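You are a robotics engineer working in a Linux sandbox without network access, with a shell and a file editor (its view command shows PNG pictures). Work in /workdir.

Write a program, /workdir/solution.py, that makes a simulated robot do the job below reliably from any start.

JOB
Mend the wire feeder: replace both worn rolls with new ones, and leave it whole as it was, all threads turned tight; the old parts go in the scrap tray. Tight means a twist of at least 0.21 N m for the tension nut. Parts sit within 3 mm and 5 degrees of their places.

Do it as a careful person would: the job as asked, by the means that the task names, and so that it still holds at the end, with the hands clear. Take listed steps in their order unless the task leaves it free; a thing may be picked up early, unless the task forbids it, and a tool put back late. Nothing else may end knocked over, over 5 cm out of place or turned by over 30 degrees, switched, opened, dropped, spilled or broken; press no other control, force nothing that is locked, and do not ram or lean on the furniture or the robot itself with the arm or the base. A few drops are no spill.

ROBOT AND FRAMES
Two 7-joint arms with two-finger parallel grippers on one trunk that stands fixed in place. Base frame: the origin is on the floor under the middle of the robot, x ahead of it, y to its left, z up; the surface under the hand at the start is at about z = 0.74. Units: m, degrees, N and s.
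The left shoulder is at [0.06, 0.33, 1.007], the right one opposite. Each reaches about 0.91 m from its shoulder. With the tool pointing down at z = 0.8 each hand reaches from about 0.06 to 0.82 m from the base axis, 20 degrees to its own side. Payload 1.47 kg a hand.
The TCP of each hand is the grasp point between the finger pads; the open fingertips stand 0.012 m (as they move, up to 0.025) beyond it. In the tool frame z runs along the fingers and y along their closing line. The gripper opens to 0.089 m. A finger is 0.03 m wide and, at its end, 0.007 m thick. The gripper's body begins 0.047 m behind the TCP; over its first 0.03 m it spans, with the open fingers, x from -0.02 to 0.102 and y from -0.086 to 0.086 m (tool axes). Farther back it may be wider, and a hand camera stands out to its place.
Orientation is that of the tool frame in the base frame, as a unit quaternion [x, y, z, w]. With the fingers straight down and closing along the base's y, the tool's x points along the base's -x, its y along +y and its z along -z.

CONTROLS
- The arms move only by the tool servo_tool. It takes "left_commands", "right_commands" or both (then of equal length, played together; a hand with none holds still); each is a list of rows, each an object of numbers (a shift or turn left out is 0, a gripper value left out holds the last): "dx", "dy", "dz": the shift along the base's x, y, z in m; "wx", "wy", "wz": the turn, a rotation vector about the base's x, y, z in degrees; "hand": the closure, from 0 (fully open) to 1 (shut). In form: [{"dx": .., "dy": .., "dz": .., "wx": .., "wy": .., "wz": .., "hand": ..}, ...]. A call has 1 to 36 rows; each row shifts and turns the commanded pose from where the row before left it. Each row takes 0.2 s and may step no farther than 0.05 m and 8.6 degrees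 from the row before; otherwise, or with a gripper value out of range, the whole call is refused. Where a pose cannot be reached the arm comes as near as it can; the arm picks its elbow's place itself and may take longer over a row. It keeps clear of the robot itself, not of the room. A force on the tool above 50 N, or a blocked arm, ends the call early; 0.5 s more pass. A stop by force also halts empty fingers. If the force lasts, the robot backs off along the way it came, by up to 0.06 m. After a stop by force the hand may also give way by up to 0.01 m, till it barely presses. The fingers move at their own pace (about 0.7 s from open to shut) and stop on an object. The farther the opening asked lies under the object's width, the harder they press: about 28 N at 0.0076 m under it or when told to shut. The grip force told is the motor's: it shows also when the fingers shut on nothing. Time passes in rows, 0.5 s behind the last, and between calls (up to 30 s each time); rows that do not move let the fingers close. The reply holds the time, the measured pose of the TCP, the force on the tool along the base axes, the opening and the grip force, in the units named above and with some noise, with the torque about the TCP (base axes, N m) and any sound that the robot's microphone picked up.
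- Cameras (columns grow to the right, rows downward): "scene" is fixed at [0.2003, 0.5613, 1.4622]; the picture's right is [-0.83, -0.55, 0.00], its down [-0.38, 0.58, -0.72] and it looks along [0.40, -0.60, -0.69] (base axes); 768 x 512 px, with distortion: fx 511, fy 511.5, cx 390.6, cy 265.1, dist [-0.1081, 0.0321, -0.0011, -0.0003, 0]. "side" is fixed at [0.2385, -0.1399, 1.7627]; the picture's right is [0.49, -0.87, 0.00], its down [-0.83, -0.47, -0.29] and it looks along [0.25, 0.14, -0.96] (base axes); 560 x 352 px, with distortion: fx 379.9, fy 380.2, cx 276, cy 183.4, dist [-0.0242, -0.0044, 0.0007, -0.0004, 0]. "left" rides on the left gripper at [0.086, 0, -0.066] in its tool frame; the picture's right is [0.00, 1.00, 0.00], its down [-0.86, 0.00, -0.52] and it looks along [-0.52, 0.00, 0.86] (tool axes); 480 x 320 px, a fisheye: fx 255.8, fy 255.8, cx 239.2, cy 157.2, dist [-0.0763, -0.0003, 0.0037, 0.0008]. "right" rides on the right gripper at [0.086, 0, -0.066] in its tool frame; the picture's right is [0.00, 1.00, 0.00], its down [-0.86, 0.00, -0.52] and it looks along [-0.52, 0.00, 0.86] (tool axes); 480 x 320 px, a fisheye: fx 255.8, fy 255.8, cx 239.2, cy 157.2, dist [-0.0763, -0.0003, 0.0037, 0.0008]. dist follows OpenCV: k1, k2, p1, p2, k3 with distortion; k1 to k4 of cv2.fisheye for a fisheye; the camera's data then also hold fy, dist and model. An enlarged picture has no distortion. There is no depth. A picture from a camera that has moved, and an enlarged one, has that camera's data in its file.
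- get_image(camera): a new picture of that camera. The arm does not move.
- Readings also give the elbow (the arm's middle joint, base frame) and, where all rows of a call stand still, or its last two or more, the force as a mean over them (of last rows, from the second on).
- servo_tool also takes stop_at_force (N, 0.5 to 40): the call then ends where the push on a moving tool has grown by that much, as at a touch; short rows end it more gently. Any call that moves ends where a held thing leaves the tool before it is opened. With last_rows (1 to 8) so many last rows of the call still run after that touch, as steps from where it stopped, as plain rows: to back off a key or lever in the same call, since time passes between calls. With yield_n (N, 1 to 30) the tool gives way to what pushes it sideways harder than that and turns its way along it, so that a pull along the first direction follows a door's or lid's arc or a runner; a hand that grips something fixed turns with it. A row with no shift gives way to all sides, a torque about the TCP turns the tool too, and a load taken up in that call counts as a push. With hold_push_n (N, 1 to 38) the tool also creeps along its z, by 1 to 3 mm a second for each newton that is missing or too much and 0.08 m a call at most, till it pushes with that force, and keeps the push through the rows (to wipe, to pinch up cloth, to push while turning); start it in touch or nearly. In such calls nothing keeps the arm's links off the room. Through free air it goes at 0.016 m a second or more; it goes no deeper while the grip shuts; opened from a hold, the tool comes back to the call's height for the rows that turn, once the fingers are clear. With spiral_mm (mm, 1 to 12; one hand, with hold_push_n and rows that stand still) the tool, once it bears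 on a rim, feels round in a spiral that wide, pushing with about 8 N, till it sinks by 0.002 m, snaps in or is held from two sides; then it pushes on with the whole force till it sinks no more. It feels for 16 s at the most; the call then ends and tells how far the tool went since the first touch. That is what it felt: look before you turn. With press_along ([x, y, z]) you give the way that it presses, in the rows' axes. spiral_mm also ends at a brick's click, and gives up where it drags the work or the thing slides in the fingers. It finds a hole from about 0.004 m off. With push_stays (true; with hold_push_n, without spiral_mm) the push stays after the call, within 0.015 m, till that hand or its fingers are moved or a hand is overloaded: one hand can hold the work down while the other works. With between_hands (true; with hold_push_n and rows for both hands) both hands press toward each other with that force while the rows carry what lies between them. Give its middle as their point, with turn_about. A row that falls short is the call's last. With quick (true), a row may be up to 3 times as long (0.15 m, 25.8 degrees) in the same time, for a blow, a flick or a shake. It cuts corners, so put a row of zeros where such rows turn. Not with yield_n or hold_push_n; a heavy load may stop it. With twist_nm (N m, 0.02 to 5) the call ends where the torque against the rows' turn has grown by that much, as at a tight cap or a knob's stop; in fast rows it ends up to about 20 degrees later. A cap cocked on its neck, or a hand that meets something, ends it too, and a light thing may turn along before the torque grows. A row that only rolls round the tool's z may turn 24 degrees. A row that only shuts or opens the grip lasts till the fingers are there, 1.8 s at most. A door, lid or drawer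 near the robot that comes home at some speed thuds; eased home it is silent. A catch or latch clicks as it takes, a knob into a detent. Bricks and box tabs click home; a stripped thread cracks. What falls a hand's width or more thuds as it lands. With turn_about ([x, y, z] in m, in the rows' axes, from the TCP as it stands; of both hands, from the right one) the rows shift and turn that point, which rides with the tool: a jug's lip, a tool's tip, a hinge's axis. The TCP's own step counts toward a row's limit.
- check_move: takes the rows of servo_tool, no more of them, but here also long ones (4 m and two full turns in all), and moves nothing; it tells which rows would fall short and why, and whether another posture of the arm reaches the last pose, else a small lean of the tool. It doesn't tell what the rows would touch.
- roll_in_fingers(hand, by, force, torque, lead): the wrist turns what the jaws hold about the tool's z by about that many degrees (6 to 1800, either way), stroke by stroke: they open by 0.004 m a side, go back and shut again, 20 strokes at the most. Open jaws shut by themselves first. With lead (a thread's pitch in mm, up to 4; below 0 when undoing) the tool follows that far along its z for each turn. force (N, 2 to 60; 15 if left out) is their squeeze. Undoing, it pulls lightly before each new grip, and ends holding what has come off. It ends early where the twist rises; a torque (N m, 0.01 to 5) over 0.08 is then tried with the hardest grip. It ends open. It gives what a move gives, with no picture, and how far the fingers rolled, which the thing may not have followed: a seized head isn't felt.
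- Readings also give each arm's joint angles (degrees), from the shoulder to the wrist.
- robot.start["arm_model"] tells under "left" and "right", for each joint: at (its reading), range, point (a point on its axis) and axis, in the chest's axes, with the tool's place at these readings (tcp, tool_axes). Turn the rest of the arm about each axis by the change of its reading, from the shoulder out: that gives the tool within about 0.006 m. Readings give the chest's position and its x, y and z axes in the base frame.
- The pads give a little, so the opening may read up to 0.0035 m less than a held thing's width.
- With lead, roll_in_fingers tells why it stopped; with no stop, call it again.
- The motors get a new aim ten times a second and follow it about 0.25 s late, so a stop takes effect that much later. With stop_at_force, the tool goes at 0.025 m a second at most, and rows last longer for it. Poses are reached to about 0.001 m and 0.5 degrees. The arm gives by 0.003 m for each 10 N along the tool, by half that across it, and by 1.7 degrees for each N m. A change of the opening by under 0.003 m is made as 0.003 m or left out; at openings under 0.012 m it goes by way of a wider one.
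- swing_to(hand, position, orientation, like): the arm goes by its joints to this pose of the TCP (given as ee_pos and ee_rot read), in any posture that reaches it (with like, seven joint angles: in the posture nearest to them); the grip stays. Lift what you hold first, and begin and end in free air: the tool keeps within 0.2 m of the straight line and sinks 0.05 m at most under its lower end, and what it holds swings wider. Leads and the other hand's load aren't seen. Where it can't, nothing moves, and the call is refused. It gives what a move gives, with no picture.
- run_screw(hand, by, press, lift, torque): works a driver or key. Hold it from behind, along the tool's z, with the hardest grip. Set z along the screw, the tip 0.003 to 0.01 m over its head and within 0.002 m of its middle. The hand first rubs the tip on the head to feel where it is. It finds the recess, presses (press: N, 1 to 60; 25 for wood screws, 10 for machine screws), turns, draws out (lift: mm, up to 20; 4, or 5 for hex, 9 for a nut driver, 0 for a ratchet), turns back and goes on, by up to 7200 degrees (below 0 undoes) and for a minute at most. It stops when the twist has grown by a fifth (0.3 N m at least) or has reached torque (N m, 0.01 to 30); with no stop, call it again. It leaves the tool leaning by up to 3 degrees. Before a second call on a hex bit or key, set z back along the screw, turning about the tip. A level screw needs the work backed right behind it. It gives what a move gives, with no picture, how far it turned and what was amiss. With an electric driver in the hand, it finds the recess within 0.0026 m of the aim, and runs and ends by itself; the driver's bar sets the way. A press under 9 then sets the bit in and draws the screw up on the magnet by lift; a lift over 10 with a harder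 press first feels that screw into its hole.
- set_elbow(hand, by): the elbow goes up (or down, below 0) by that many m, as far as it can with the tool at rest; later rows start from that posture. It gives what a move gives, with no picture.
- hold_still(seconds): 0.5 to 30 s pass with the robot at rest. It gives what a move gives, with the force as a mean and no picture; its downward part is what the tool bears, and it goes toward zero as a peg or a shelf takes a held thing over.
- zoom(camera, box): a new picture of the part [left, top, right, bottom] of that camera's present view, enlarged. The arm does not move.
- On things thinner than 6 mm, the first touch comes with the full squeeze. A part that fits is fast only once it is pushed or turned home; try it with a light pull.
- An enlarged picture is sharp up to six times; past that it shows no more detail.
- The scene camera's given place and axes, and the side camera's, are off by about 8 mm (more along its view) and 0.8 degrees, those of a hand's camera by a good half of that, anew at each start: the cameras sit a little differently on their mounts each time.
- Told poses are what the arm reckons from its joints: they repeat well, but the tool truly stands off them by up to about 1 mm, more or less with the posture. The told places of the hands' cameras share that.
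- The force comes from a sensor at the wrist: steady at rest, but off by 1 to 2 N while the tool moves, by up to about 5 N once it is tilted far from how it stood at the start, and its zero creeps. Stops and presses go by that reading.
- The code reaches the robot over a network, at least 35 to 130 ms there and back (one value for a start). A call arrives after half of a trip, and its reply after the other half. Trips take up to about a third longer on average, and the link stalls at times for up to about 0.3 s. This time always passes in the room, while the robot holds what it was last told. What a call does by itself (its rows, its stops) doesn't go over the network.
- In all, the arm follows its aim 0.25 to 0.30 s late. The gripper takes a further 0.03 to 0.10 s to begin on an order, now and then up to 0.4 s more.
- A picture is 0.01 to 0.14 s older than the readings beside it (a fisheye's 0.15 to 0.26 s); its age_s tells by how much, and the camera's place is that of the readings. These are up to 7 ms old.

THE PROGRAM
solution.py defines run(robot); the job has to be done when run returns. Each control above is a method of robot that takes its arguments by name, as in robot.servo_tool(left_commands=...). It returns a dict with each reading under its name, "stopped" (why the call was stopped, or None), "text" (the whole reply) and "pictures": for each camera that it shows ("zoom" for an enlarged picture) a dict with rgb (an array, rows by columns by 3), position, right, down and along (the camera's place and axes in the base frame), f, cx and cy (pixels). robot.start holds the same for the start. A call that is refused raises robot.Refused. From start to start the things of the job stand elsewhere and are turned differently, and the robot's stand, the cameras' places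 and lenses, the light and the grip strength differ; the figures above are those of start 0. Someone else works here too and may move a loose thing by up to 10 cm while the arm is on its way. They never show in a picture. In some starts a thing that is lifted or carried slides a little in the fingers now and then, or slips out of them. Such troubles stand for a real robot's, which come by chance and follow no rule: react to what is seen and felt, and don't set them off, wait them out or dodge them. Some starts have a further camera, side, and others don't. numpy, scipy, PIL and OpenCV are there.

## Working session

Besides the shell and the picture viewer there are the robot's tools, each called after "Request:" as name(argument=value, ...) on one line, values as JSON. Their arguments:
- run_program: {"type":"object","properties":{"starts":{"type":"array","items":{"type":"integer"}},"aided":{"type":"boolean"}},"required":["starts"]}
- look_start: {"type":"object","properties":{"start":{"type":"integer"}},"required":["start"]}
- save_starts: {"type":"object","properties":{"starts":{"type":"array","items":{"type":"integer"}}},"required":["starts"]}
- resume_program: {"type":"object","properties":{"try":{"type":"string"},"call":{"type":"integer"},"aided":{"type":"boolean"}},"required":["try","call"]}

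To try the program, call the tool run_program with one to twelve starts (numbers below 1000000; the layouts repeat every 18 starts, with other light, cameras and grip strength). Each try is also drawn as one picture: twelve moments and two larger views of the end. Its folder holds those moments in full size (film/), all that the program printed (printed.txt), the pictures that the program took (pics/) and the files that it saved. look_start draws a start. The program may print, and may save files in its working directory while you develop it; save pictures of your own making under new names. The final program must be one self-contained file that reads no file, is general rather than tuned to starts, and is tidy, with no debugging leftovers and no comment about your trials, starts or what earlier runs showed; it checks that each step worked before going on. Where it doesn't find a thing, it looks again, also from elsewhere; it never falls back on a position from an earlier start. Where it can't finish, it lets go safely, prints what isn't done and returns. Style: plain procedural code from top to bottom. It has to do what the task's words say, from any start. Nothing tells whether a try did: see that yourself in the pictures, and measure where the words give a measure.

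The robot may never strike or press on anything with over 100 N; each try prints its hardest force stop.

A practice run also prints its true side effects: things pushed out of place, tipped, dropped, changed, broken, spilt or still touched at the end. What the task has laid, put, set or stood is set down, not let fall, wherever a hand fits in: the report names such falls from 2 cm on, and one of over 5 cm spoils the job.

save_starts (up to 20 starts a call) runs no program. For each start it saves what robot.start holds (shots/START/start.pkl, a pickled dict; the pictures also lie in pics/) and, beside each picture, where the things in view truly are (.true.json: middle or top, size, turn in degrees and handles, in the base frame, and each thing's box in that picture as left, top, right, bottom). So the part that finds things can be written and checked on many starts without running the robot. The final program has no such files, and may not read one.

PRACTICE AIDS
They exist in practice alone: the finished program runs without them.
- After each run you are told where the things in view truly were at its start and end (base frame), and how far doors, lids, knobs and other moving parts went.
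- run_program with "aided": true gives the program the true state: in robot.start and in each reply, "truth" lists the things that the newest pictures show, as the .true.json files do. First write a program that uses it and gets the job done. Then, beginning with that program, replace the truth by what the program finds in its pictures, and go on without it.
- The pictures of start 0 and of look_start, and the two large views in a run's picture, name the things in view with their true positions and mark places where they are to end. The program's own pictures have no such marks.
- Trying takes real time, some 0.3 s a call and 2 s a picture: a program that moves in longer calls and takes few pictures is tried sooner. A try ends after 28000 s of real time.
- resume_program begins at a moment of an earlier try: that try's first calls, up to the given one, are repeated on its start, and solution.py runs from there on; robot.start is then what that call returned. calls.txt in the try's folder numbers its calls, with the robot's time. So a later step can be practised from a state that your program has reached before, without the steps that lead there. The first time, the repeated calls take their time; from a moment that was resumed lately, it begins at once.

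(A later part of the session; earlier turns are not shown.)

Request:
run_program(starts=[0], aided=true)

```text
start 0: the program ran to its end; ended at 202 s after 30 calls; force stops 0; side effects: wf nut0 is still touched; picture: runs/005_start0/film.png
truly, at the start (base frame, m): new roll middle [0.434, -0.05, 0.747], turned -115.0 degrees; new roll middle [0.433, 0.267, 0.747], turned -46.0 degrees; pressure bridge middle [0.581, -0.05, 0.821], turned -90.0 degrees; roll cap middle [0.565, -0.01, 0.817], turned -90.0 degrees; roll cap middle [0.565, -0.09, 0.817], turned -90.0 degrees; tension nut middle [0.557, 0.042, 0.844], turned -90.0 degrees; tension nut middle [0.557, -0.142, 0.844], turned -90.0 degrees; worn roll middle [0.565, -0.01, 0.801], turned -90.0 degrees; worn roll middle [0.565, -0.09, 0.801], turned -90.0 degrees; scrap top [0.501, -0.328, 0.744], turned -67.0 degrees; scrap tray middle [0.501, -0.328, 0.757], turned -67.0 degrees; leaflet middle [0.838, -0.03, 0.873], turned -104.0 degrees
truly, at the end (base frame, m): new roll middle [0.434, -0.05, 0.747], turned -115.0 degrees; new roll middle [0.433, 0.267, 0.747], turned -46.0 degrees; pressure bridge middle [0.581, -0.05, 0.821], turned -90.0 degrees; roll cap middle [0.565, -0.01, 0.817], turned -90.0 degrees; roll cap middle [0.565, -0.09, 0.817], turned -90.0 degrees; tension nut middle [0.557, 0.042, 0.856], turned 67.0 degrees; tension nut middle [0.557, -0.142, 0.844], turned -90.0 degrees; worn roll middle [0.565, -0.01, 0.801], turned -90.0 degrees; worn roll middle [0.565, -0.09, 0.801], turned -90.0 degrees; scrap top [0.501, -0.328, 0.744], turned -67.0 degrees; leaflet middle [0.838, -0.03, 0.873], turned -104.0 degrees; scrap tray middle [0.501, -0.328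, 0.757], turned -67.0 degrees
.1 stop=None
-.3x t=14.4 p=[0.5578 0.0417 0.8989] e=[-0.   0.1 -0.1] F=[-0.1, -0.2, 0.2] T=[0.03, -0.01, -0.01] gap=0.0445 g=0.2 stop=None
-.3x t=15.2 p=[0.558  0.042  0.8987] e=[-0.   0.1 -0.1] F=[0.0, -0.1, 0.1] T=[0.02, -0.01, -0.01] gap=0.0445 g=0.1 stop=None
-.3x t=16.1 p=[0.558  0.042  0.8987] e=[-0.   0.1 -0.1] F=[-0.1, -0.1, 0.1] T=[0.01, -0.01, -0.01] gap=0.0445 g=0.0 stop=None
go t=17.5 p=[0.556  0.0421 0.8624] e=[-0.   0.1 -0.1] F=[0.2, -0.2, 0.4] T=[0.02, 0.01, 0.0] gap=0.0445 g=0.1 stop=None
go t=18.3 p=[0.5569 0.0415 0.8624] e=[ 0.3 -0.3  0.5] F=[0.1, 0.0, 0.1] T=[0.01, 0.01, -0.01] gap=0.0445 g=0.0 stop=None
go t=19.1 p=[0.5569 0.0428 0.8631] e=[-0.5 -0.2 -0.1] F=[0.0, -0.3, 0.2] T=[0.04, 0.0, 0.0] gap=0.0445 g=0.0 stop=None
go t=19.9 p=[0.5577 0.0417 0.8625] e=[-0.   0.1 -0.1] F=[0.0, -0.2, 0.0] T=[0.02, 0.0, 0.0] gap=0.0445 g=0.1 stop=None
[27.3, 26.2, 3.2, 99.7, -1.7, 54.3, -148.9]
grip t=21.1 p=[0.5576 0.0426 0.8625] e=[0.1 0.1 0. ] F=[-0.6, 1.8, 0.4] T=[0.03, -0.02, 0.02] gap=0.0282 g=24.2 stop=None
   | left joints allow a turn about the tool's z of: [30.0, -360.0]
twist t=22.1 p=[0.5575 0.0426 0.8625] e=[ 0.1 -0.   2.1] F=[2.1, 1.3, 0.1] T=[0.04, 0.02, -0.05] gap=0.0282 g=24.2 stop=None
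twist t=23.1 p=[0.5575 0.0427 0.8625] e=[ 0.1 -0.   3.8] F=[2.3, 1.2, 0.1] T=[0.04, 0.01, -0.03] gap=0.0282 g=24.2 stop=None
twist t=24.2 p=[0.5575 0.0427 0.8625] e=[ 0.1 -0.1  5.8] F=[2.3, 1.3, 0.3] T=[0.02, 0.0, -0.03] gap=0.0282 g=23.8 stop=None
twist t=25.2 p=[0.5575 0.0427 0.8625] e=[ 0.1 -0.   7.8] F=[2.4, 1.2, -0.2] T=[0.07, -0.01, -0.03] gap=0.0282 g=23.6 stop=None
roll t=93.3 p=[0.5574 0.0421 0.8678] e=[ -0.3  -0.5 -42.3] F=[-0.2, -0.2, 0.3] T=[0.03, -0.03, -0.01] gap=0.0419 g=0.1 stop=None
   | fingers rolled: -1030.0 | strokes: 6
roll t=156.5 p=[0.5566 0.0427 0.8716] e=[ -0.2  -0.4 -21.8] F=[-0.4, -0.5, 0.6] T=[0.08, -0.06, 0.0] gap=0.0419 g=0.1 stop=None
   | fingers rolled: -740.0 | strokes: 5
roll t=202.2 p=[0.5564 0.0422 0.8791] e=[  0.6  -0.5 -22.2] F=[-0.4, -0.5, 0.1] T=[0.07, -0.07, 0.01] gap=0.0282 g=28.0 stop=it has come off its thread and is still held
   | fingers rolled: -540.0 | strokes: 4 | stopped: it has come off its thread and is still held
[{'name': 'tension nut', 'centre': [0.557, 0.042, 0.856], 'size': [0.028, 0.028, 0.018], 'yaw': 67.0, 'tilt': 1, 'foot_top_z': [0.847, 0.866]}, {'name': 'tension nut', 'centre': [0.557, -0.142, 0.844], 'size': [0.028, 0.028, 0.018], 'yaw': -90.0, 'tilt': 0, 'foot_top_z': [0.835, 0.853]}]
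```

```bash
cd /workdir; cut -c1-350 $(ls -d runs/* | tail -1)/printed.txt
```

```text
 t=3.2 p=[0.5577 0.0426 0.8998] e=[ 0.1  0.2 -0.1] F=[-0.1, -0.5, -0.1] T=[0.07, -0.01, 0.0] gap=0.0445 g=0.1 stop=None
hold t=4.2 p=[0.5572 0.0429 0.8998] e=[-0.   0.1 -0.1] F=[-0.1, -0.2, 0.2] T=[0.03, -0.02, 0.0] gap=0.0445 g=0.0 stop=None
hold t=5.3 p=[0.5572 0.0429 0.8998] e=[-0.   0.1 -0.1] F=[0.0, -0.3, 0.1] T=[0.04, -0.01, 0.0] gap=0.0445 g=0.1 stop=None
hold t=6.3 p=[0.5572 0.0429 0.8998] e=[-0.   0.1 -0.1] F=[-0.1, -0.3, 0.2] T=[0.04, -0.01, 0.0] gap=0.0445 g=0.0 stop=None
-.3z t=7.1 p=[0.5572 0.0429 0.8998] e=[-0.   0.1 -0.1] F=[-0.1, -0.3, 0.1] T=[0.04, -0.01, 0.0] gap=0.0445 g=0.0 stop=None
-.3z t=8.0 p=[0.5572 0.0429 0.8998] e=[-0.   0.1 -0.1] F=[-0.1, -0.2, 0.2] T=[0.03, -0.02, 0.0] gap=0.0445 g=0.0 stop=None
-.3z t=8.8 p=[0.5573 0.0427 0.8989] e=[-0.   0.1 -0.1] F=[-0.1, -0.1, 0.0] T=[0.01, -0.01, 0.0] gap=0.0445 g=0.1 stop=None
-.3z t=9.6 p=[0.5573 0.0427 0.899 ] e=[-0.   0.1 -0.1] F=[-0.2, -0.1, 0.0] T=[0.02, -0.03, 0.0] gap=0.0445 g=0.0 stop=None
+.3x t=10.4 p=[0.5574 0.0427 0.899 ] e=[-0.   0.1 -0.1] F=[-0.1, -0.1, 0.0] T=[0.02, -0.01, 0.0] gap=0.0445 g=0.1 stop=None
+.3x t=11.2 p=[0.5578 0.0419 0.899 ] e=[-0.   0.1 -0.1] F=[-0.1, -0.2, 0.0] T=[0.02, -0.01, 0.0] gap=0.0445 g=0.1 stop=None
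+.3x t=12.0 p=[0.5579 0.0419 0.8991] e=[-0.   0.1 -0.1] F=[-0.1, -0.2, 0.1] T=[0.03, -0.01, 0.0] gap=0.0445 g=0.0 stop=None
+.3x t=12.8 p=[0.5586 0.0424 0.8989] e=[-0.   0.1 -0.1] F=[0.0, -0.2, 0.0] T=[0.03, 0.0, 0.0] gap=0.0445 g=0.0 stop=None
-.3x t=13.6 p=[0.5585 0.0423 0.8989] e=[-0.   0.1 -0.1] F=[0.0, -0.2, 0.1] T=[0.02, 0.0, 0.0] gap=0.0445 g=0.1 stop=None
-.3x t=14.4 p=[0.5578 0.0417 0.8989] e=[-0.   0.1 -0.1] F=[-0.1, -0.2, 0.2] T=[0.03, -0.01, -0.01] gap=0.0445 g=0.2 stop=None
-.3x t=15.2 p=[0.558  0.042  0.8987] e=[-0.   0.1 -0.1] F=[0.0, -0.1, 0.1] T=[0.02, -0.01, -0.01] gap=0.0445 g=0.1 stop=None
-.3x t=16.1 p=[0.558  0.042  0.8987] e=[-0.   0.1 -0.1] F=[-0.1, -0.1, 0.1] T=[0.01, -0.01, -0.01] gap=0.0445 g=0.0 stop=None
go t=17.5 p=[0.556  0.0421 0.8624] e=[-0.   0.1 -0.1] F=[0.2, -0.2, 0.4] T=[0.02, 0.01, 0.0] gap=0.0445 g=0.1 stop=None
go t=18.3 p=[0.5569 0.0415 0.8624] e=[ 0.3 -0.3  0.5] F=[0.1, 0.0, 0.1] T=[0.01, 0.01, -0.01] gap=0.0445 g=0.0 stop=None
go t=19.1 p=[0.5569 0.0428 0.8631] e=[-0.5 -0.2 -0.1] F=[0.0, -0.3, 0.2] T=[0.04, 0.0, 0.0] gap=0.0445 g=0.0 stop=None
go t=19.9 p=[0.5577 0.0417 0.8625] e=[-0.   0.1 -0.1] F=[0.0, -0.2, 0.0] T=[0.02, 0.0, 0.0] gap=0.0445 g=0.1 stop=None
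[27.3, 26.2, 3.2, 99.7, -1.7, 54.3, -148.9]
grip t=21.1 p=[0.5576 0.0426 0.8625] e=[0.1 0.1 0. ] F=[-0.6, 1.8, 0.4] T=[0.03, -0.02, 0.02] gap=0.0282 g=24.2 stop=None
   | left joints allow a turn about the tool's z of: [30.0, -360.0]
twist t=22.1 p=[0.5575 0.0426 0.8625] e=[ 0.1 -0.   2.1] F=[2.1, 1.3, 0.1] T=[0.04, 0.02, -0.05] gap=0.0282 g=24.2 stop=None
twist t=23.1 p=[0.5575 0.0427 0.8625] e=[ 0.1 -0.   3.8] F=[2.3, 1.2, 0.1] T=[0.04, 0.01, -0.03] gap=0.0282 g=24.2 stop=None
twist t=24.2 p=[0.5575 0.0427 0.8625] e=[ 0.1 -0.1  5.8] F=[2.3, 1.3, 0.3] T=[0.02, 0.0, -0.03] gap=0.0282 g=23.8 stop=None
twist t=25.2 p=[0.5575 0.0427 0.8625] e=[ 0.1 -0.   7.8] F=[2.4, 1.2, -0.2] T=[0.07, -0.01, -0.03] gap=0.0282 g=23.6 stop=None
roll t=93.3 p=[0.5574 0.0421 0.8678] e=[ -0.3  -0.5 -42.3] F=[-0.2, -0.2, 0.3] T=[0.03, -0.03, -0.01] gap=0.0419 g=0.1 stop=None
   | fingers rolled: -1030.0 | strokes: 6
roll t=156.5 p=[0.5566 0.0427 0.8716] e=[ -0.2  -0.4 -21.8] F=[-0.4, -0.5, 0.6] T=[0.08, -0.06, 0.0] gap=0.0419 g=0.1 stop=None
   | fingers rolled: -740.0 | strokes: 5
roll t=202.2 p=[0.5564 0.0422 0.8791] e=[  0.6  -0.5 -22.2] F=[-0.4, -0.5, 0.1] T=[0.07, -0.07, 0.01] gap=0.0282 g=28.0 stop=it has come off its thread and is still held
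   | fingers rolled: -540.0 | strokes: 4 | stopped: it has come off its thread and is still held
[{'name': 'tension nut', 'centre': [0.557, 0.042, 0.856], 'size': [0.028, 0.028, 0.018], 'yaw': 67.0, 'tilt': 1, 'foot_top_z': [0.847, 0.866]}, {'name': 'tension nut', 'centre': [0.557, -0.142, 0.844], 'size': [0.028, 0.028, 0.018], 'yaw': -90.0, 'tilt': 0, 'foot_top_z': [0.835, 0.853]}]
```

```bash
cd /workdir; cat > lib1.py <<'E'
import time, math
import numpy as np
from scipy.spatial.transform import Rotation as Rot
DOWN=Rot.from_quat([0,1,0,0])
S={}; CMD={}
def init(robot):
    S['robot']=robot; S['last']=robot.start
    for h in('left','right'): sync(h)
def note(r):
    if 'left_ee_pos' in r: S['last']=r
    return r
def pos(h): return np.array(S['last'][h+'_ee_pos'],float)
def rot(h): return Rot.from_quat(S['last'][h+'_ee_rot'])
def sync(h): CMD[h]=(pos(h),rot(h))
def down(yaw=0,pitch=0): return Rot.from_euler('z',yaw,degrees=True)*Rot.from_euler('y',pitch,degrees=True)*DOWN
def servo(h,rows,**k):
    for i in range(0,len(rows),36):
        part=rows[i:i+36]
        r=note(S['robot'].servo_tool(**{h+'_commands':part},**k))
        p,R=CMD[h]
        for q in part:
            p=p+[q.get(a,0) for a in('dx','dy','dz')]
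            R=Rot.from_rotvec([q.get(a,0) for a in('wx','wy','wz')],degrees=True)*R
        CMD[h]=(p,R)
        if r['stopped'] or 'hold_push_n' in k or 'yield_n' in k: sync(h)
        if r['stopped']: break
    return r
def go(h,p,R=None,gap=None,step=0.04,**k):
    d=np.array(p,float)-CMD[h][0]
    w=np.zeros(3) if R is None else (R*CMD[h][1].inv()).as_rotvec(degrees=True)
    n=max(1,math.ceil(np.linalg.norm(d)/step),math.ceil(np.linalg.norm(w)/8))
    row=dict(zip(('dx','dy','dz','wx','wy','wz'),map(float,np.r_[d,w]/n)))
    if gap is not None: row['hand']=gapcmd(gap)
    return servo(h,[dict(row) for _ in range(n)],**k)
def by(h,d,**k): return go(h,CMD[h][0]+d,**k)
def gapcmd(g): return float(np.clip(1-g/0.089,0,1))
def jaws(h,g): return servo(h,[dict(hand=gapcmd(g))])
def show(h,tag=''):
    r=S['last']
    e=(rot(h)*DOWN.inv()).as_euler('xyz',degrees=True)
    print(f"{tag} t={r['time']} p={np.round(pos(h),4)} e={np.round(e,1)} F={r[h+'_wrist_force']} T={r[h+'_torque']} gap={r[h+'_finger_gap']} g={r[h+'_grasp_force']} stop={str(r.get('stopped'))[:90]}")
def things(r,name): return [t for t in r['truth'] if t['name']==name]
def brief(r,*names):
    for n in names:
        for t in things(r,n): print('    ',n,t['centre'],t['yaw'],t.get('tilt'))
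def txt(r):
    skip=('chest','elbow','_ee_','wrist_force','_torque','finger_gap','grasp_force','time:','joint angles','mean force')
    print('   |',' | '.join(l for l in r['text'].split('\n') if not any(s in l for s in skip)))
def roll(h,**k):
    r=note(S['robot'].roll_in_fingers(hand=h,**k)); sync(h); show(h,'roll'); txt(r); return r
def proj(pic,P):
    d=np.array(P,float)-pic['position']
    x,y,z=d@pic['right'],d@pic['down'],d@pic['along']
    if pic.get('model')=='fisheye':
        rr=np.hypot(x,y); th=np.arctan2(rr,z); k=pic['dist']
        td=th*(1+k[0]*th**2+k[1]*th**4+k[2]*th**6+k[3]*th**8)
        return np.array([pic['cx']+pic['f']*td*x/rr,pic['cy']+pic['f']*td*y/rr])
    s=1
    if pic.get('model')=='radial':
        r2=(x*x+y*y)/z/z; s=1+pic['dist'][0]*r2+pic['dist'][1]*r2*r2
    return np.array([pic['cx']+pic['f']*s*x/z,pic['cy']+pic['f']*s*y/z])
def zoom_at(cam,P,half):
    pic=S['robot'].get_image(camera=cam)['pictures'][cam]
    u,v=proj(pic,P); H,W=pic['rgb'].shape[:2]
    w=pic['f']*half/np.linalg.norm(np.array(P)-pic['position'])
    return S['robot'].zoom(camera=cam,box=[int(max(0,u-w)),int(max(0,v-w)),int(min(W,u+w)),int(min(H,v+w))])
E
cat > body.py <<'E'
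def run(robot):
    init(robot)
    h='left'
    by(h,[0,0,0.03],step=0.01); show(h)
    zoom_at('left',[0.557,0.042,0.85],0.02)
    go(h,[0.45,0.12,0.90],down())
    go(h,[0.45,0.12,0.785],down())
    r=by(h,[0,0,-0.03],step=0.002,stop_at_force=3); show(h,'touch')
    jaws(h,0.045)
    by(h,[0,0,0.15])
    go(h,[0.557,-0.142,0.90],down())
    go(h,[0.557,-0.142,0.8615],down(),step=0.01); show(h)
    for k in range(5):
        r=roll(h,by=-1800,force=30,lead=-1.25)
        if r['stopped']: break
    by(h,[0,0,0.04],step=0.01); show(h)
    go(h,[0.40,0.12,0.90],down())
    go(h,[0.40,0.12,0.785],down())
    r=by(h,[0,0,-0.03],step=0.002,stop_at_force=3); show(h,'touch')
    jaws(h,0.045)
    by(h,[0,0,0.15])
    go(h,[0.56,-0.05,0.90],down(),gap=0.07)
    r=zoom_at('left',[0.581,-0.05,0.85],0.04); brief(r,'tension nut')
    go(h,[0.581,-0.05,0.90],down())
    go(h,[0.581,-0.05,0.8615],down(),step=0.01,stop_at_force=5); show(h)
    jaws(h,0.0); show(h,'grip')
    zoom_at('left',[0.581,-0.05,0.85],0.04)
    for k in range(8):
        by(h,[0,0,0.01],step=0.005); show(h,'lift')
    r=zoom_at('scene',[0.581,-0.05,0.86],0.14); brief(r,'pressure bridge')
    go(h,[0.55,0.15,0.96])
    r=zoom_at('scene',[0.55,0.15,0.92],0.12); brief(r,'pressure bridge')
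    r=zoom_at('scene',[0.565,-0.05,0.80],0.11)
E
cat lib1.py body.py > solution.py; tail -3 runs/005_start0/calls.txt
```

```text
28 156.5 s roll_in_fingers
29 202.2 s roll_in_fingers
30 202.2 s zoom
```

Request:
resume_program(try="005_start0", call=29, aided=true)

```text
start 0: the program ran to its end; ended at 246 s after 40 calls; force stops 0; side effects: none; picture: runs/006_start0/film.png
truly, at the start (base frame, m): new roll middle [0.434, -0.05, 0.747], turned -115.0 degrees; new roll middle [0.433, 0.267, 0.747], turned -46.0 degrees; pressure bridge middle [0.581, -0.05, 0.821], turned -90.0 degrees; roll cap middle [0.565, -0.01, 0.817], turned -90.0 degrees; roll cap middle [0.565, -0.09, 0.817], turned -90.0 degrees; tension nut middle [0.557, 0.042, 0.844], turned -90.0 degrees; tension nut middle [0.557, -0.142, 0.844], turned -90.0 degrees; worn roll middle [0.565, -0.01, 0.801], turned -90.0 degrees; worn roll middle [0.565, -0.09, 0.801], turned -90.0 degrees; scrap top [0.501, -0.328, 0.744], turned -67.0 degrees; scrap tray middle [0.501, -0.328, 0.757], turned -67.0 degrees; leaflet middle [0.838, -0.03, 0.873], turned -104.0 degrees
truly, at the end (base frame, m): new roll middle [0.434, -0.05, 0.747], turned -115.0 degrees; new roll middle [0.433, 0.267, 0.747], turned -46.0 degrees; pressure bridge middle [0.581, -0.05, 0.821], turned -90.0 degrees; roll cap middle [0.565, -0.01, 0.817], turned -90.0 degrees; roll cap middle [0.565, -0.09, 0.817], turned -90.0 degrees; tension nut middle [0.468, 0.067, 0.749], turned 89.0 degrees; tension nut middle [0.557, -0.142, 0.844], turned -90.0 degrees; worn roll middle [0.565, -0.01, 0.801], turned -90.0 degrees; worn roll middle [0.565, -0.09, 0.801], turned -90.0 degrees; scrap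 top [0.501, -0.328, 0.744], turned -67.0 degrees; scrap tray middle [0.501, -0.328, 0.757], turned -67.0 degrees; leaflet middle [0.838, -0.03, 0.873], turned -104.0 degrees
 t=203.6 p=[0.5564 0.0424 0.9092] e=[  0.6  -0.5 -22.2] F=[-0.4, -0.5, 0.2] T=[0.07, -0.06, 0.0] gap=0.0282 g=27.5 stop=None
touch t=208.9 p=[0.4499 0.12   0.7724] e=[-0.1  0.1  0.1] F=[-0.4, -0.4, 0.7] T=[0.08, -0.07, 0.01] gap=0.0282 g=27.4 stop=stopped in row 9 (left hand): the force on the tool changed by as much as was asked; the c
 t=214.7 p=[ 0.5029 -0.0109  0.8727] e=[ 0.  -0.1 -0.5] F=[-0.2, -0.6, 0.6] T=[0.08, -0.03, 0.0] gap=0.0448 g=0.0 stop=None
roll t=217.1 p=[ 0.5029 -0.0108  0.8727] e=[ 0.  -0.1 -0.5] F=[-0.2, -0.6, 0.6] T=[0.09, -0.04, 0.01] gap=0.0 g=20.4 stop=the jaws are shut, and hold nothing
   | fingers rolled: 0.0 | strokes: 0 | stopped: the jaws are shut, and hold nothing
 t=218.7 p=[ 0.5026 -0.0102  0.9126] e=[ 0.1 -0.1 -0.5] F=[-0.4, -0.5, 0.3] T=[0.08, -0.06, 0.01] gap=0.0 g=19.8 stop=None
touch t=224.6 p=[0.3998 0.12   0.7645] e=[ 0.  -0.1 -0.1] F=[-0.4, -0.4, 0.6] T=[0.07, -0.07, 0.01] gap=0.0 g=20.1 stop=stopped in row 13 (left hand): the force on the tool changed by as much as was asked; the 
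     tension nut [0.468, 0.067, 0.749] 89.0 0
     tension nut [0.557, -0.142, 0.844] -90.0 0
 t=232.1 p=[ 0.5236 -0.0072  0.8636] e=[-0.   0.2 -0.5] F=[-0.1, -0.4, 0.4] T=[0.06, -0.03, 0.01] gap=0.0704 g=0.2 stop=None
grip t=233.6 p=[ 0.5235 -0.0071  0.8636] e=[-0.   0.1 -0.5] F=[-0.2, -0.3, 0.4] T=[0.04, -0.03, 0.01] gap=0.0 g=19.8 stop=None
lift t=234.9 p=[ 0.5237 -0.0069  0.8736] e=[-0.   0.1 -0.5] F=[-0.3, -0.4, 0.4] T=[0.06, -0.05, 0.01] gap=0.0 g=20.6 stop=None
lift t=236.1 p=[ 0.5236 -0.0076  0.8837] e=[-0.   0.1 -0.5] F=[-0.5, -0.3, 0.3] T=[0.05, -0.08, 0.01] gap=0.0 g=20.2 stop=None
lift t=237.3 p=[ 0.5242 -0.0073  0.8937] e=[-0.   0.1 -0.5] F=[-0.3, -0.2, 0.5] T=[0.02, -0.06, 0.0] gap=0.0 g=20.3 stop=None
lift t=238.5 p=[ 0.5242 -0.0072  0.9032] e=[-0.   0.1 -0.5] F=[-0.2, -0.3, 0.2] T=[0.05, -0.04, 0.0] gap=0.0 g=20.4 stop=None
lift t=239.7 p=[ 0.5242 -0.0073  0.9134] e=[-0.   0.1 -0.5] F=[-0.2, -0.2, 0.4] T=[0.03, -0.04, 0.01] gap=0.0 g=20.3 stop=None
lift t=240.9 p=[ 0.5239 -0.0075  0.9233] e=[-0.   0.1 -0.5] F=[-0.4, -0.4, 0.6] T=[0.06, -0.06, 0.0] gap=0.0 g=20.3 stop=None
lift t=242.2 p=[ 0.5224 -0.0088  0.9288] e=[ 0.3  0.5 -1. ] F=[-0.4, -0.4, 0.6] T=[0.06, -0.06, 0.01] gap=0.0 g=19.7 stop=None
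lift t=243.4 p=[ 0.5231 -0.0084  0.9382] e=[ 0.5  0.3 -1. ] F=[-0.3, -0.4, 0.2] T=[0.08, -0.05, 0.0] gap=0.0 g=20.0 stop=None
     pressure bridge [0.581, -0.05, 0.821] -90.0 0
     pressure bridge [0.581, -0.05, 0.821] -90.0 0
```

View /workdir/runs/006_start0/film.png

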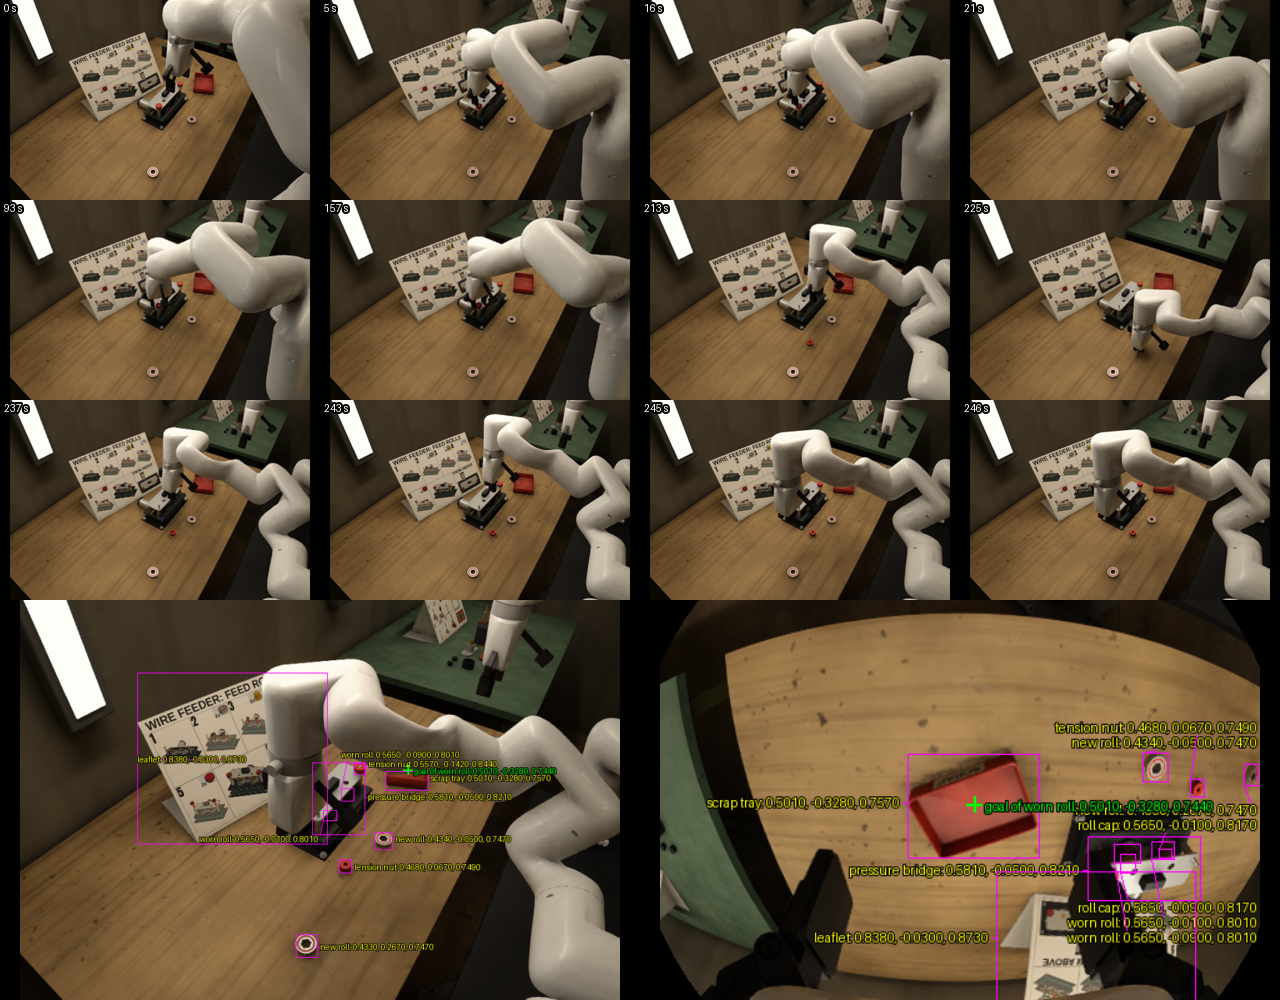

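```bash
cd /workdir; cat runs/006_start0/calls.txt | tail -42 | head -20; ls runs/006_start0/pics
```

```text
28 156.5 s roll_in_fingers
29 202.2 s roll_in_fingers
30 203.6 s servo_tool
31 203.7 s get_image
32 203.7 s zoom
33 205.1 s servo_tool
34 206.5 s servo_tool
35 208.9 s servo_tool
36 210.1 s servo_tool
37 211.5 s servo_tool
38 213.2 s servo_tool
39 214.7 s servo_tool
40 217.1 s roll_in_fingers
41 218.7 s servo_tool
42 220.3 s servo_tool
43 221.5 s servo_tool
44 224.6 s servo_tool
45 225.8 s servo_tool
46 227.4 s servo_tool
47 229.1 s servo_tool
039_left.json
039_left.png
040_zoom.json
040_zoom.png
058_left.json
058_left.png
059_zoom.json
059_zoom.png
063_left.json
063_left.png
064_zoom.json
064_zoom.png
074_scene.json
074_scene.png
075_zoom.json
075_zoom.png
077_scene.json
077_scene.png
078_zoom.json
078_zoom.png
079_scene.json
079_scene.png
080_zoom.json
080_zoom.png
```

```bash
cd /workdir; cat > body.py <<'E'
def J(h,tag=''): print(tag,S['last']['time'],S['last'][h+'_joint angles'],S['last'][h+'_elbow'],np.round((pos(h)-CMD[h][0])*1000,1),np.round((rot(h)*CMD[h][1].inv()).as_rotvec(degrees=True),1))
def run(robot):
    init(robot)
    h='left'
    go('right',[0.35,-0.40,1.05],down()); J('right')
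    go(h,[0.557,0.042,0.92],down(),gap=0.045); J(h)
    for k in range(3):
        servo(h,[dict(wz=20)]*9); J(h,'fw')
        servo(h,[dict(wz=-20)]*9); J(h,'bk')
    servo(h,[dict(wz=20)]*3); J(h,'60')
    for k in range(3):
        servo(h,[dict(wz=20)]*9); J(h,'fw')
        servo(h,[dict(wz=-20)]*9); J(h,'bk')
    for k in range(2):
        servo(h,[dict(wz=10)]*18); J(h,'fw10')
        servo(h,[dict(wz=-10)]*18); J(h,'bk10')
    r=note(robot.set_elbow(hand=h,by=0.1)); J(h,'elbow'); txt(r)
    r=note(robot.swing_to(hand=h,position=[0.557,0.042,0.92],orientation=list(down(60).as_quat()),like=[30,25,0,100,0,55,-90])); sync(h);J(h,'swing'); txt(r)
    go(h,[0.557,-0.142,0.92],down(60)); J(h)
    go(h,[0.45,0.3,0.78],down(60)); J(h)
    go(h,[0.35,0.1,0.78],down(60)); J(h)
    go(h,[0.35,0.1,0.95],down(0)); J(h)
    go(h,[0.557,0.042,0.92],down(0)); J(h)
E
cat lib1.py body.py > solution.py
```

```text
(no output)
```

Request:
run_program(starts=[0], aided=true)

```text
start 0: the program ran to its end; ended at 64 s after 26 calls; force stops 0; side effects: none; picture: runs/007_start0/film.png
truly, at the start (base frame, m): new roll middle [0.434, -0.05, 0.747], turned -115.0 degrees; new roll middle [0.433, 0.267, 0.747], turned -46.0 degrees; pressure bridge middle [0.581, -0.05, 0.821], turned -90.0 degrees; roll cap middle [0.565, -0.01, 0.817], turned -90.0 degrees; roll cap middle [0.565, -0.09, 0.817], turned -90.0 degrees; tension nut middle [0.557, 0.042, 0.844], turned -90.0 degrees; tension nut middle [0.557, -0.142, 0.844], turned -90.0 degrees; worn roll middle [0.565, -0.01, 0.801], turned -90.0 degrees; worn roll middle [0.565, -0.09, 0.801], turned -90.0 degrees; scrap top [0.501, -0.328, 0.744], turned -67.0 degrees; scrap tray middle [0.501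, -0.328, 0.757], turned -67.0 degrees; leaflet middle [0.838, -0.03, 0.873], turned -104.0 degrees
truly, at the end (base frame, m): new roll middle [0.434, -0.05, 0.747], turned -115.0 degrees; new roll middle [0.433, 0.267, 0.747], turned -46.0 degrees; pressure bridge middle [0.581, -0.05, 0.821], turned -90.0 degrees; roll cap middle [0.565, -0.01, 0.817], turned -90.0 degrees; roll cap middle [0.565, -0.09, 0.817], turned -90.0 degrees; tension nut middle [0.557, 0.042, 0.844], turned -91.0 degrees; tension nut middle [0.557, -0.142, 0.844], turned -90.0 degrees; worn roll middle [0.565, -0.01, 0.801], turned -90.0 degrees; worn roll middle [0.565, -0.09, 0.801], turned -90.0 degrees; scrap top [0.501, -0.328, 0.744], turned -67.0 degrees; leaflet middle [0.838, -0.03, 0.873], turned -104.0 degrees; scrap tray middle [0.501, -0.328, 0.757], turned -67.0 degrees
 0.2539, 1.258] [ 0.2 -0.2  0.2] [-0.1 -0.1 -0.5]
fw 10.6 [50.0, 24.1, -23.8, 95.1, 10.7, 63.3, 23.3] [0.1811, 0.218, 1.2548] [ 0.2 -0.5  0.7] [0.  0.2 0.2]
bk 13.0 [27.0, 22.4, 3.6, 95.3, -1.5, 62.4, -149.4] [0.201, 0.2541, 1.258] [ 0.5 -0.2  0.2] [ 0.   0.1 -0.5]
fw 15.4 [49.9, 23.9, -23.8, 95.4, 10.8, 62.9, 23.1] [0.1812, 0.219, 1.2548] [ 0.5 -0.   0.6] [-0.2  0.   0.1]
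bk 17.9 [26.8, 22.3, 3.9, 95.5, -1.7, 62.2, -149.1] [0.201, 0.255, 1.2581] [ 0.2 -0.2  0.1] [-0.  -0.  -0.3]
60 19.1 [35.4, 22.4, -6.4, 95.4, 2.8, 62.4, -91.7] [0.194, 0.242, 1.2579] [0.6 0.5 0.2] [0.1 0.1 0.1]
fw 21.6 [56.1, 25.3, -31.3, 95.3, 14.5, 63.3, 80.7] [0.175, 0.207, 1.253] [ 0.5 -0.2 -0.6] [-0.1 -0.1  0. ]
bk 24.0 [34.3, 22.2, -4.9, 95.7, 2.0, 62.1, -91.4] [0.1939, 0.244, 1.2581] [-0.3 -0.2  0.3] [ 0.1 -0.1 -0.3]
fw 26.4 [57.1, 25.7, -32.7, 95.1, 15.3, 63.8, 80.4] [0.174, 0.205, 1.2521] [ 0.2 -0.4  0.2] [-0.2  0.1  0.3]
bk 28.9 [33.9, 22.3, -4.6, 95.6, 2.0, 62.1, -91.4] [0.1949, 0.244, 1.2581] [ 0.1 -0.1  0. ] [-0.2  0.  -0.3]
fw 31.3 [57.1, 25.7, -32.6, 95.1, 15.1, 63.6, 80.7] [0.1741, 0.2049, 1.252] [ 0.3 -0.4 -0.1] [-0.   0.   0.3]
bk 33.7 [33.5, 22.2, -4.0, 95.6, 1.7, 62.1, -91.1] [0.1951, 0.2451, 1.258] [ 0.1 -0.4  0.6] [-0.  -0.2 -0.1]
fw10 38.3 [56.5, 25.4, -31.8, 95.2, 14.6, 63.6, 80.7] [0.1749, 0.2071, 1.253] [-0.3 -0.4  0.5] [-0.  0.  0.]
bk10 42.5 [35.1, 22.3, -5.9, 95.7, 2.5, 62.0, -91.6] [0.1931, 0.2431, 1.2579] [ 0.  -0.3  0.1] [-0.1 -0.1 -0.1]
fw10 46.8 [56.0, 25.2, -31.1, 95.4, 14.2, 63.3, 80.8] [0.1749, 0.2081, 1.253] [0.2 0.1 0.4] [-0.  -0.2 -0.1]
bk10 51.0 [34.6, 22.2, -5.3, 95.8, 2.4, 62.1, -91.6] [0.1941, 0.244, 1.2588] [-0.4 -0.1  0.3] [-0.1 -0.1 -0.3]
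elbow 51.9 [34.6, 22.2, -5.3, 95.7, 2.4, 62.1, -91.4] [0.194, 0.2439, 1.2582] [-0.2  0.1  0.2] [-0.1 -0.1  0.1]
   | left hand out of reach, approached as far as the arm can: row 1
swing 52.9 [29.5, 22.2, 0.6, 95.7, -0.1, 62.1, -89.8] [0.1982, 0.2509, 1.2592] [0. 0. 0.] [0. 0. 0.]
   | 
 54.6 [41.5, 50.2, 4.2, 50.7, -3.3, 79.1, -75.2] [0.2511, 0.156, 1.1541] [ 0.2 -0.2 -1.1] [-0.  0.  0.]
 57.8 [9.2, 6.8, -4.7, 145.3, 1.6, 28.1, -116.8] [0.146, 0.32, 1.292] [-0.1 -0.3 -1.3] [-0.2  0.1  0. ]
 59.8 [27.2, 3.6, 11.0, 149.6, -1.4, 26.9, -80.5] [0.1181, 0.2891, 1.2959] [-0.3 -0.6 -1.3] [0.1 0.1 0. ]
 62.0 [36.3, -18.1, 2.1, 138.3, 0.5, 59.8, -142.3] [0.026, 0.353, 1.3019] [-0.3  0.3 -0.6] [ 0.2 -0.1 -0.3]
 63.8 [30.8, 22.6, -0.8, 95.2, 0.1, 62.4, -150.1] [0.1991, 0.2481, 1.257] [ 0.8 -0.5 -0.6] [ 0.3  0.1 -0.1]
```

```bash
cd /workdir; cut -c1-350 $(ls -d runs/* | tail -1)/printed.txt | head -12
```

```text
 1.6 [59.0, -60.2, -42.9, 131.7, -36.7, 98.1, -152.1] [-0.031, -0.5501, 1.1861] [-0.1  0.5  0.2] [-0.  -0.1  0.2]
 3.4 [27.8, 22.3, 2.7, 95.7, -1.1, 62.1, -149.3] [0.2, 0.254, 1.2579] [ 0.   0.2 -0.2] [-0.  -0.  -0.1]
fw 5.8 [48.3, 23.8, -21.8, 95.3, 9.8, 63.0, 24.0] [0.183, 0.221, 1.2551] [-0.1 -0.1  0. ] [0.  0.2 0.2]
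bk 8.2 [27.3, 22.2, 3.3, 95.7, -1.4, 62.0, -149.5] [0.2, 0.2539, 1.258] [ 0.2 -0.2  0.2] [-0.1 -0.1 -0.5]
fw 10.6 [50.0, 24.1, -23.8, 95.1, 10.7, 63.3, 23.3] [0.1811, 0.218, 1.2548] [ 0.2 -0.5  0.7] [0.  0.2 0.2]
bk 13.0 [27.0, 22.4, 3.6, 95.3, -1.5, 62.4, -149.4] [0.201, 0.2541, 1.258] [ 0.5 -0.2  0.2] [ 0.   0.1 -0.5]
fw 15.4 [49.9, 23.9, -23.8, 95.4, 10.8, 62.9, 23.1] [0.1812, 0.219, 1.2548] [ 0.5 -0.   0.6] [-0.2  0.   0.1]
bk 17.9 [26.8, 22.3, 3.9, 95.5, -1.7, 62.2, -149.1] [0.201, 0.255, 1.2581] [ 0.2 -0.2  0.1] [-0.  -0.  -0.3]
60 19.1 [35.4, 22.4, -6.4, 95.4, 2.8, 62.4, -91.7] [0.194, 0.242, 1.2579] [0.6 0.5 0.2] [0.1 0.1 0.1]
fw 21.6 [56.1, 25.3, -31.3, 95.3, 14.5, 63.3, 80.7] [0.175, 0.207, 1.253] [ 0.5 -0.2 -0.6] [-0.1 -0.1  0. ]
bk 24.0 [34.3, 22.2, -4.9, 95.7, 2.0, 62.1, -91.4] [0.1939, 0.244, 1.2581] [-0.3 -0.2  0.3] [ 0.1 -0.1 -0.3]
fw 26.4 [57.1, 25.7, -32.7, 95.1, 15.3, 63.8, 80.4] [0.174, 0.205, 1.2521] [ 0.2 -0.4  0.2] [-0.2  0.1  0.3]
```

```bash
cd /workdir; cat >> lib1.py <<'E'
def J(h,tag=''): print(tag,S['last']['time'],S['last'][h+'_joint angles'],np.round((pos(h)-CMD[h][0])*1000,1),np.round((rot(h)*CMD[h][1].inv()).as_rotvec(degrees=True),1))
def stroke(h,ang,lead,opengap,back=True):
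    n=int(math.ceil(abs(ang)/20))
    rows=[dict(hand=1.0)]+[dict(wz=ang/n,dz=lead*ang/360/n)]*n
    if back: rows+=[dict(hand=gapcmd(opengap))]+[dict(wz=-ang/n)]*n
    return servo(h,rows)
def unscrew(h,lead,opengap,n0,tag=''):
    jaws(h,0); show(h,'grip')
    r=servo(h,[dict(wz=0.3)]*10,twist_nm=0.1); show(h,'break'); 
    for k in range(n0): stroke(h,180,lead,opengap)
    for k in range(12):
        stroke(h,180,lead,opengap,False)
        z=CMD[h][0][2]
        r=by(h,[0,0,0.004],step=0.001,stop_at_force=3); show(h,f'pull {n0+k+1}')
        if not r['stopped']: break
        go(h,[*CMD[h][0][:2],z]); jaws(h,opengap); servo(h,[dict(wz=-20)]*9)
    by(h,[0,0,0.03],step=0.005)
    servo(h,[dict(wz=-20)]*9)
def put(h,xy,z,opengap,yaw=0):
    go(h,[*CMD[h][0][:2],0.91])
    go(h,[*xy,0.91],down(yaw))
    go(h,[*xy,z+0.01])
    r=by(h,[0,0,-0.03],step=0.002,stop_at_force=3); show(h,'touch')
    jaws(h,opengap)
    go(h,[*xy,0.91])
E
cat > body.py <<'E'
def run(robot):
    init(robot)
    h='left'
    go('right',[0.35,-0.40,1.05],down())
    for y,xy in((0.042,[0.45,0.12]),(-0.142,[0.38,0.12])):
        go(h,[0.557,y,0.91],down(),gap=0.04)
        go(h,[0.557,y,0.8625],step=0.01)
        unscrew(h,0.00125,0.038,10)
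        zoom_at('left',[0.557,y,0.85],0.02)
        put(h,xy,0.77,0.04)
    go(h,[0.56,-0.05,0.90],down(),gap=0.07)
    r=zoom_at('left',[0.581,-0.05,0.85],0.04); brief(r,'tension nut')
    go(h,[0.581,-0.05,0.90],down())
    go(h,[0.581,-0.05,0.8615],down(),step=0.01,stop_at_force=5); show(h)
    jaws(h,0.0); show(h,'grip')
    zoom_at('left',[0.581,-0.05,0.85],0.04)
    for k in range(8):
        by(h,[0,0,0.01],step=0.005); show(h,'lift')
    r=zoom_at('scene',[0.581,-0.05,0.86],0.14); brief(r,'pressure bridge')
    go(h,[0.55,0.2,1.1])
    r=zoom_at('scene',[0.55,0.2,1.07],0.12); brief(r,'pressure bridge')
    r=zoom_at('scene',[0.565,-0.05,0.80],0.11)
E
cat lib1.py body.py > solution.py
```

```text
(no output)
```

Request:
run_program(starts=[0], aided=true)

```text
start 0: the program ran to its end; ended at 214 s after 96 calls; force stops 0; side effects: wf bridge is still touched; picture: runs/008_start0/film.png
truly, at the start (base frame, m): new roll middle [0.434, -0.05, 0.747], turned -115.0 degrees; new roll middle [0.433, 0.267, 0.747], turned -46.0 degrees; pressure bridge middle [0.581, -0.05, 0.821], turned -90.0 degrees; roll cap middle [0.565, -0.01, 0.817], turned -90.0 degrees; roll cap middle [0.565, -0.09, 0.817], turned -90.0 degrees; tension nut middle [0.557, 0.042, 0.844], turned -90.0 degrees; tension nut middle [0.557, -0.142, 0.844], turned -90.0 degrees; worn roll middle [0.565, -0.01, 0.801], turned -90.0 degrees; worn roll middle [0.565, -0.09, 0.801], turned -90.0 degrees; scrap top [0.501, -0.328, 0.744], turned -67.0 degrees; scrap tray middle [0.501, -0.328, 0.757], turned -67.0 degrees; leaflet middle [0.838, -0.03, 0.873], turned -104.0 degrees
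truly, at the end (base frame, m): new roll middle [0.434, -0.05, 0.747], turned -115.0 degrees; new roll middle [0.433, 0.267, 0.747], turned -46.0 degrees; pressure bridge middle [0.549, 0.201, 1.059], turned -90.0 degrees; roll cap middle [0.565, -0.01, 0.817], turned -90.0 degrees; roll cap middle [0.565, -0.09, 0.817], turned -90.0 degrees; tension nut middle [0.452, 0.119, 0.749], turned 173.0 degrees; tension nut middle [0.381, 0.117, 0.749], turned 175.0 degrees; worn roll middle [0.565, -0.01, 0.801], turned -90.0 degrees; worn roll middle [0.565, -0.09, 0.801], turned -90.0 degrees; scrap top [0.501, -0.328, 0.744], turned -67.0 degrees; scrap tray middle [0.501, -0.328, 0.757], turned -67.0 degrees
.2 0.3 0.1] F=[-0.8, 1.8, 0.7] T=[0.14, 0.02, 0.02] gap=0.0282 g=27.9 stop=None
break t=105.2 p=[ 0.5569 -0.1417  0.8628] e=[0.3 0.1 2.9] F=[-2.9, 3.2, 0.9] T=[0.07, -0.02, -0.05] gap=0.0282 g=27.8 stop=None
pull 11 t=160.5 p=[ 0.556  -0.1418  0.8719] e=[  -0.2   -0.2 -176.9] F=[-2.6, 3.1, 0.6] T=[0.11, -0.07, 0.0] gap=0.0282 g=28.4 stop=stopped in row 5 (left hand): the force on the tool changed by as much as was asked; the c
pull 12 t=170.3 p=[ 0.5559 -0.1416  0.8705] e=[  -0.4   -0.3 -177. ] F=[-3.2, 3.4, 1.3] T=[0.15, -0.06, 0.02] gap=0.0282 g=27.2 stop=stopped in row 5 (left hand): the force on the tool changed by as much as was asked; the c
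pull 13 t=179.0 p=[ 0.5564 -0.1423  0.8739] e=[  -0.    -0.2 -176.7] F=[-2.7, 2.0, -0.5] T=[0.12, 0.01, 0.01] gap=0.0275 g=28.5 stop=None
touch t=191.4 p=[0.3819 0.1178 0.768 ] e=[0.3 0.3 0.3] F=[-0.4, -0.3, 0.6] T=[0.07, -0.07, 0.01] gap=0.0275 g=27.9 stop=stopped in row 9 (left hand): the force on the tool changed by as much as was asked; the c
     tension nut [0.452, 0.119, 0.749] 173.0 0
     tension nut [0.381, 0.117, 0.749] 175.0 0
 t=199.7 p=[ 0.5803 -0.0491  0.8621] e=[ 0.1 -0.2 -0.1] F=[-0.3, -0.6, 0.3] T=[0.09, -0.05, 0.01] gap=0.0694 g=0.0 stop=None
grip t=201.6 p=[ 0.5801 -0.0491  0.862 ] e=[ 0.  -0.2 -0.2] F=[-0.5, -0.8, 0.3] T=[-0.16, -0.22, -0.02] gap=0.0442 g=27.9 stop=None
lift t=202.9 p=[ 0.5796 -0.0493  0.8698] e=[ 0.  -0.3 -0.1] F=[-0.1, -0.6, -3.6] T=[0.02, -0.08, -0.01] gap=0.0442 g=28.0 stop=None
lift t=204.1 p=[ 0.5798 -0.049   0.88  ] e=[ 0.  -0.2 -0.2] F=[-0.5, -0.6, -3.7] T=[0.08, -0.07, 0.0] gap=0.0442 g=27.6 stop=None
lift t=205.3 p=[ 0.5798 -0.0491  0.8912] e=[ 0.  -0.2 -0.2] F=[-0.2, -0.5, -3.5] T=[0.07, -0.03, 0.01] gap=0.0442 g=28.1 stop=None
lift t=206.6 p=[ 0.5797 -0.0489  0.9008] e=[ 0.  -0.2 -0.2] F=[-0.6, -0.5, -3.6] T=[0.07, -0.08, 0.0] gap=0.0442 g=28.0 stop=None
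lift t=207.8 p=[ 0.5798 -0.049   0.9112] e=[ 0.  -0.2 -0.2] F=[-0.6, -0.4, -3.6] T=[0.07, -0.09, 0.0] gap=0.0442 g=27.7 stop=None
lift t=209.0 p=[ 0.58   -0.0491  0.921 ] e=[ 0.  -0.2 -0.2] F=[-0.2, -0.5, -3.3] T=[0.07, -0.03, 0.01] gap=0.0442 g=28.2 stop=None
lift t=210.2 p=[ 0.5803 -0.0489  0.9309] e=[ 0.  -0.2 -0.2] F=[-0.3, -0.5, -3.5] T=[0.07, -0.03, 0.01] gap=0.0442 g=28.1 stop=None
lift t=211.4 p=[ 0.5797 -0.0491  0.9404] e=[ 0.  -0.2 -0.2] F=[-0.4, -0.6, -3.5] T=[0.09, -0.05, 0.01] gap=0.0442 g=28.0 stop=None
     pressure bridge [0.58, -0.05, 0.9] -90.0 0
     pressure bridge [0.549, 0.201, 1.059] -90.0 0
```

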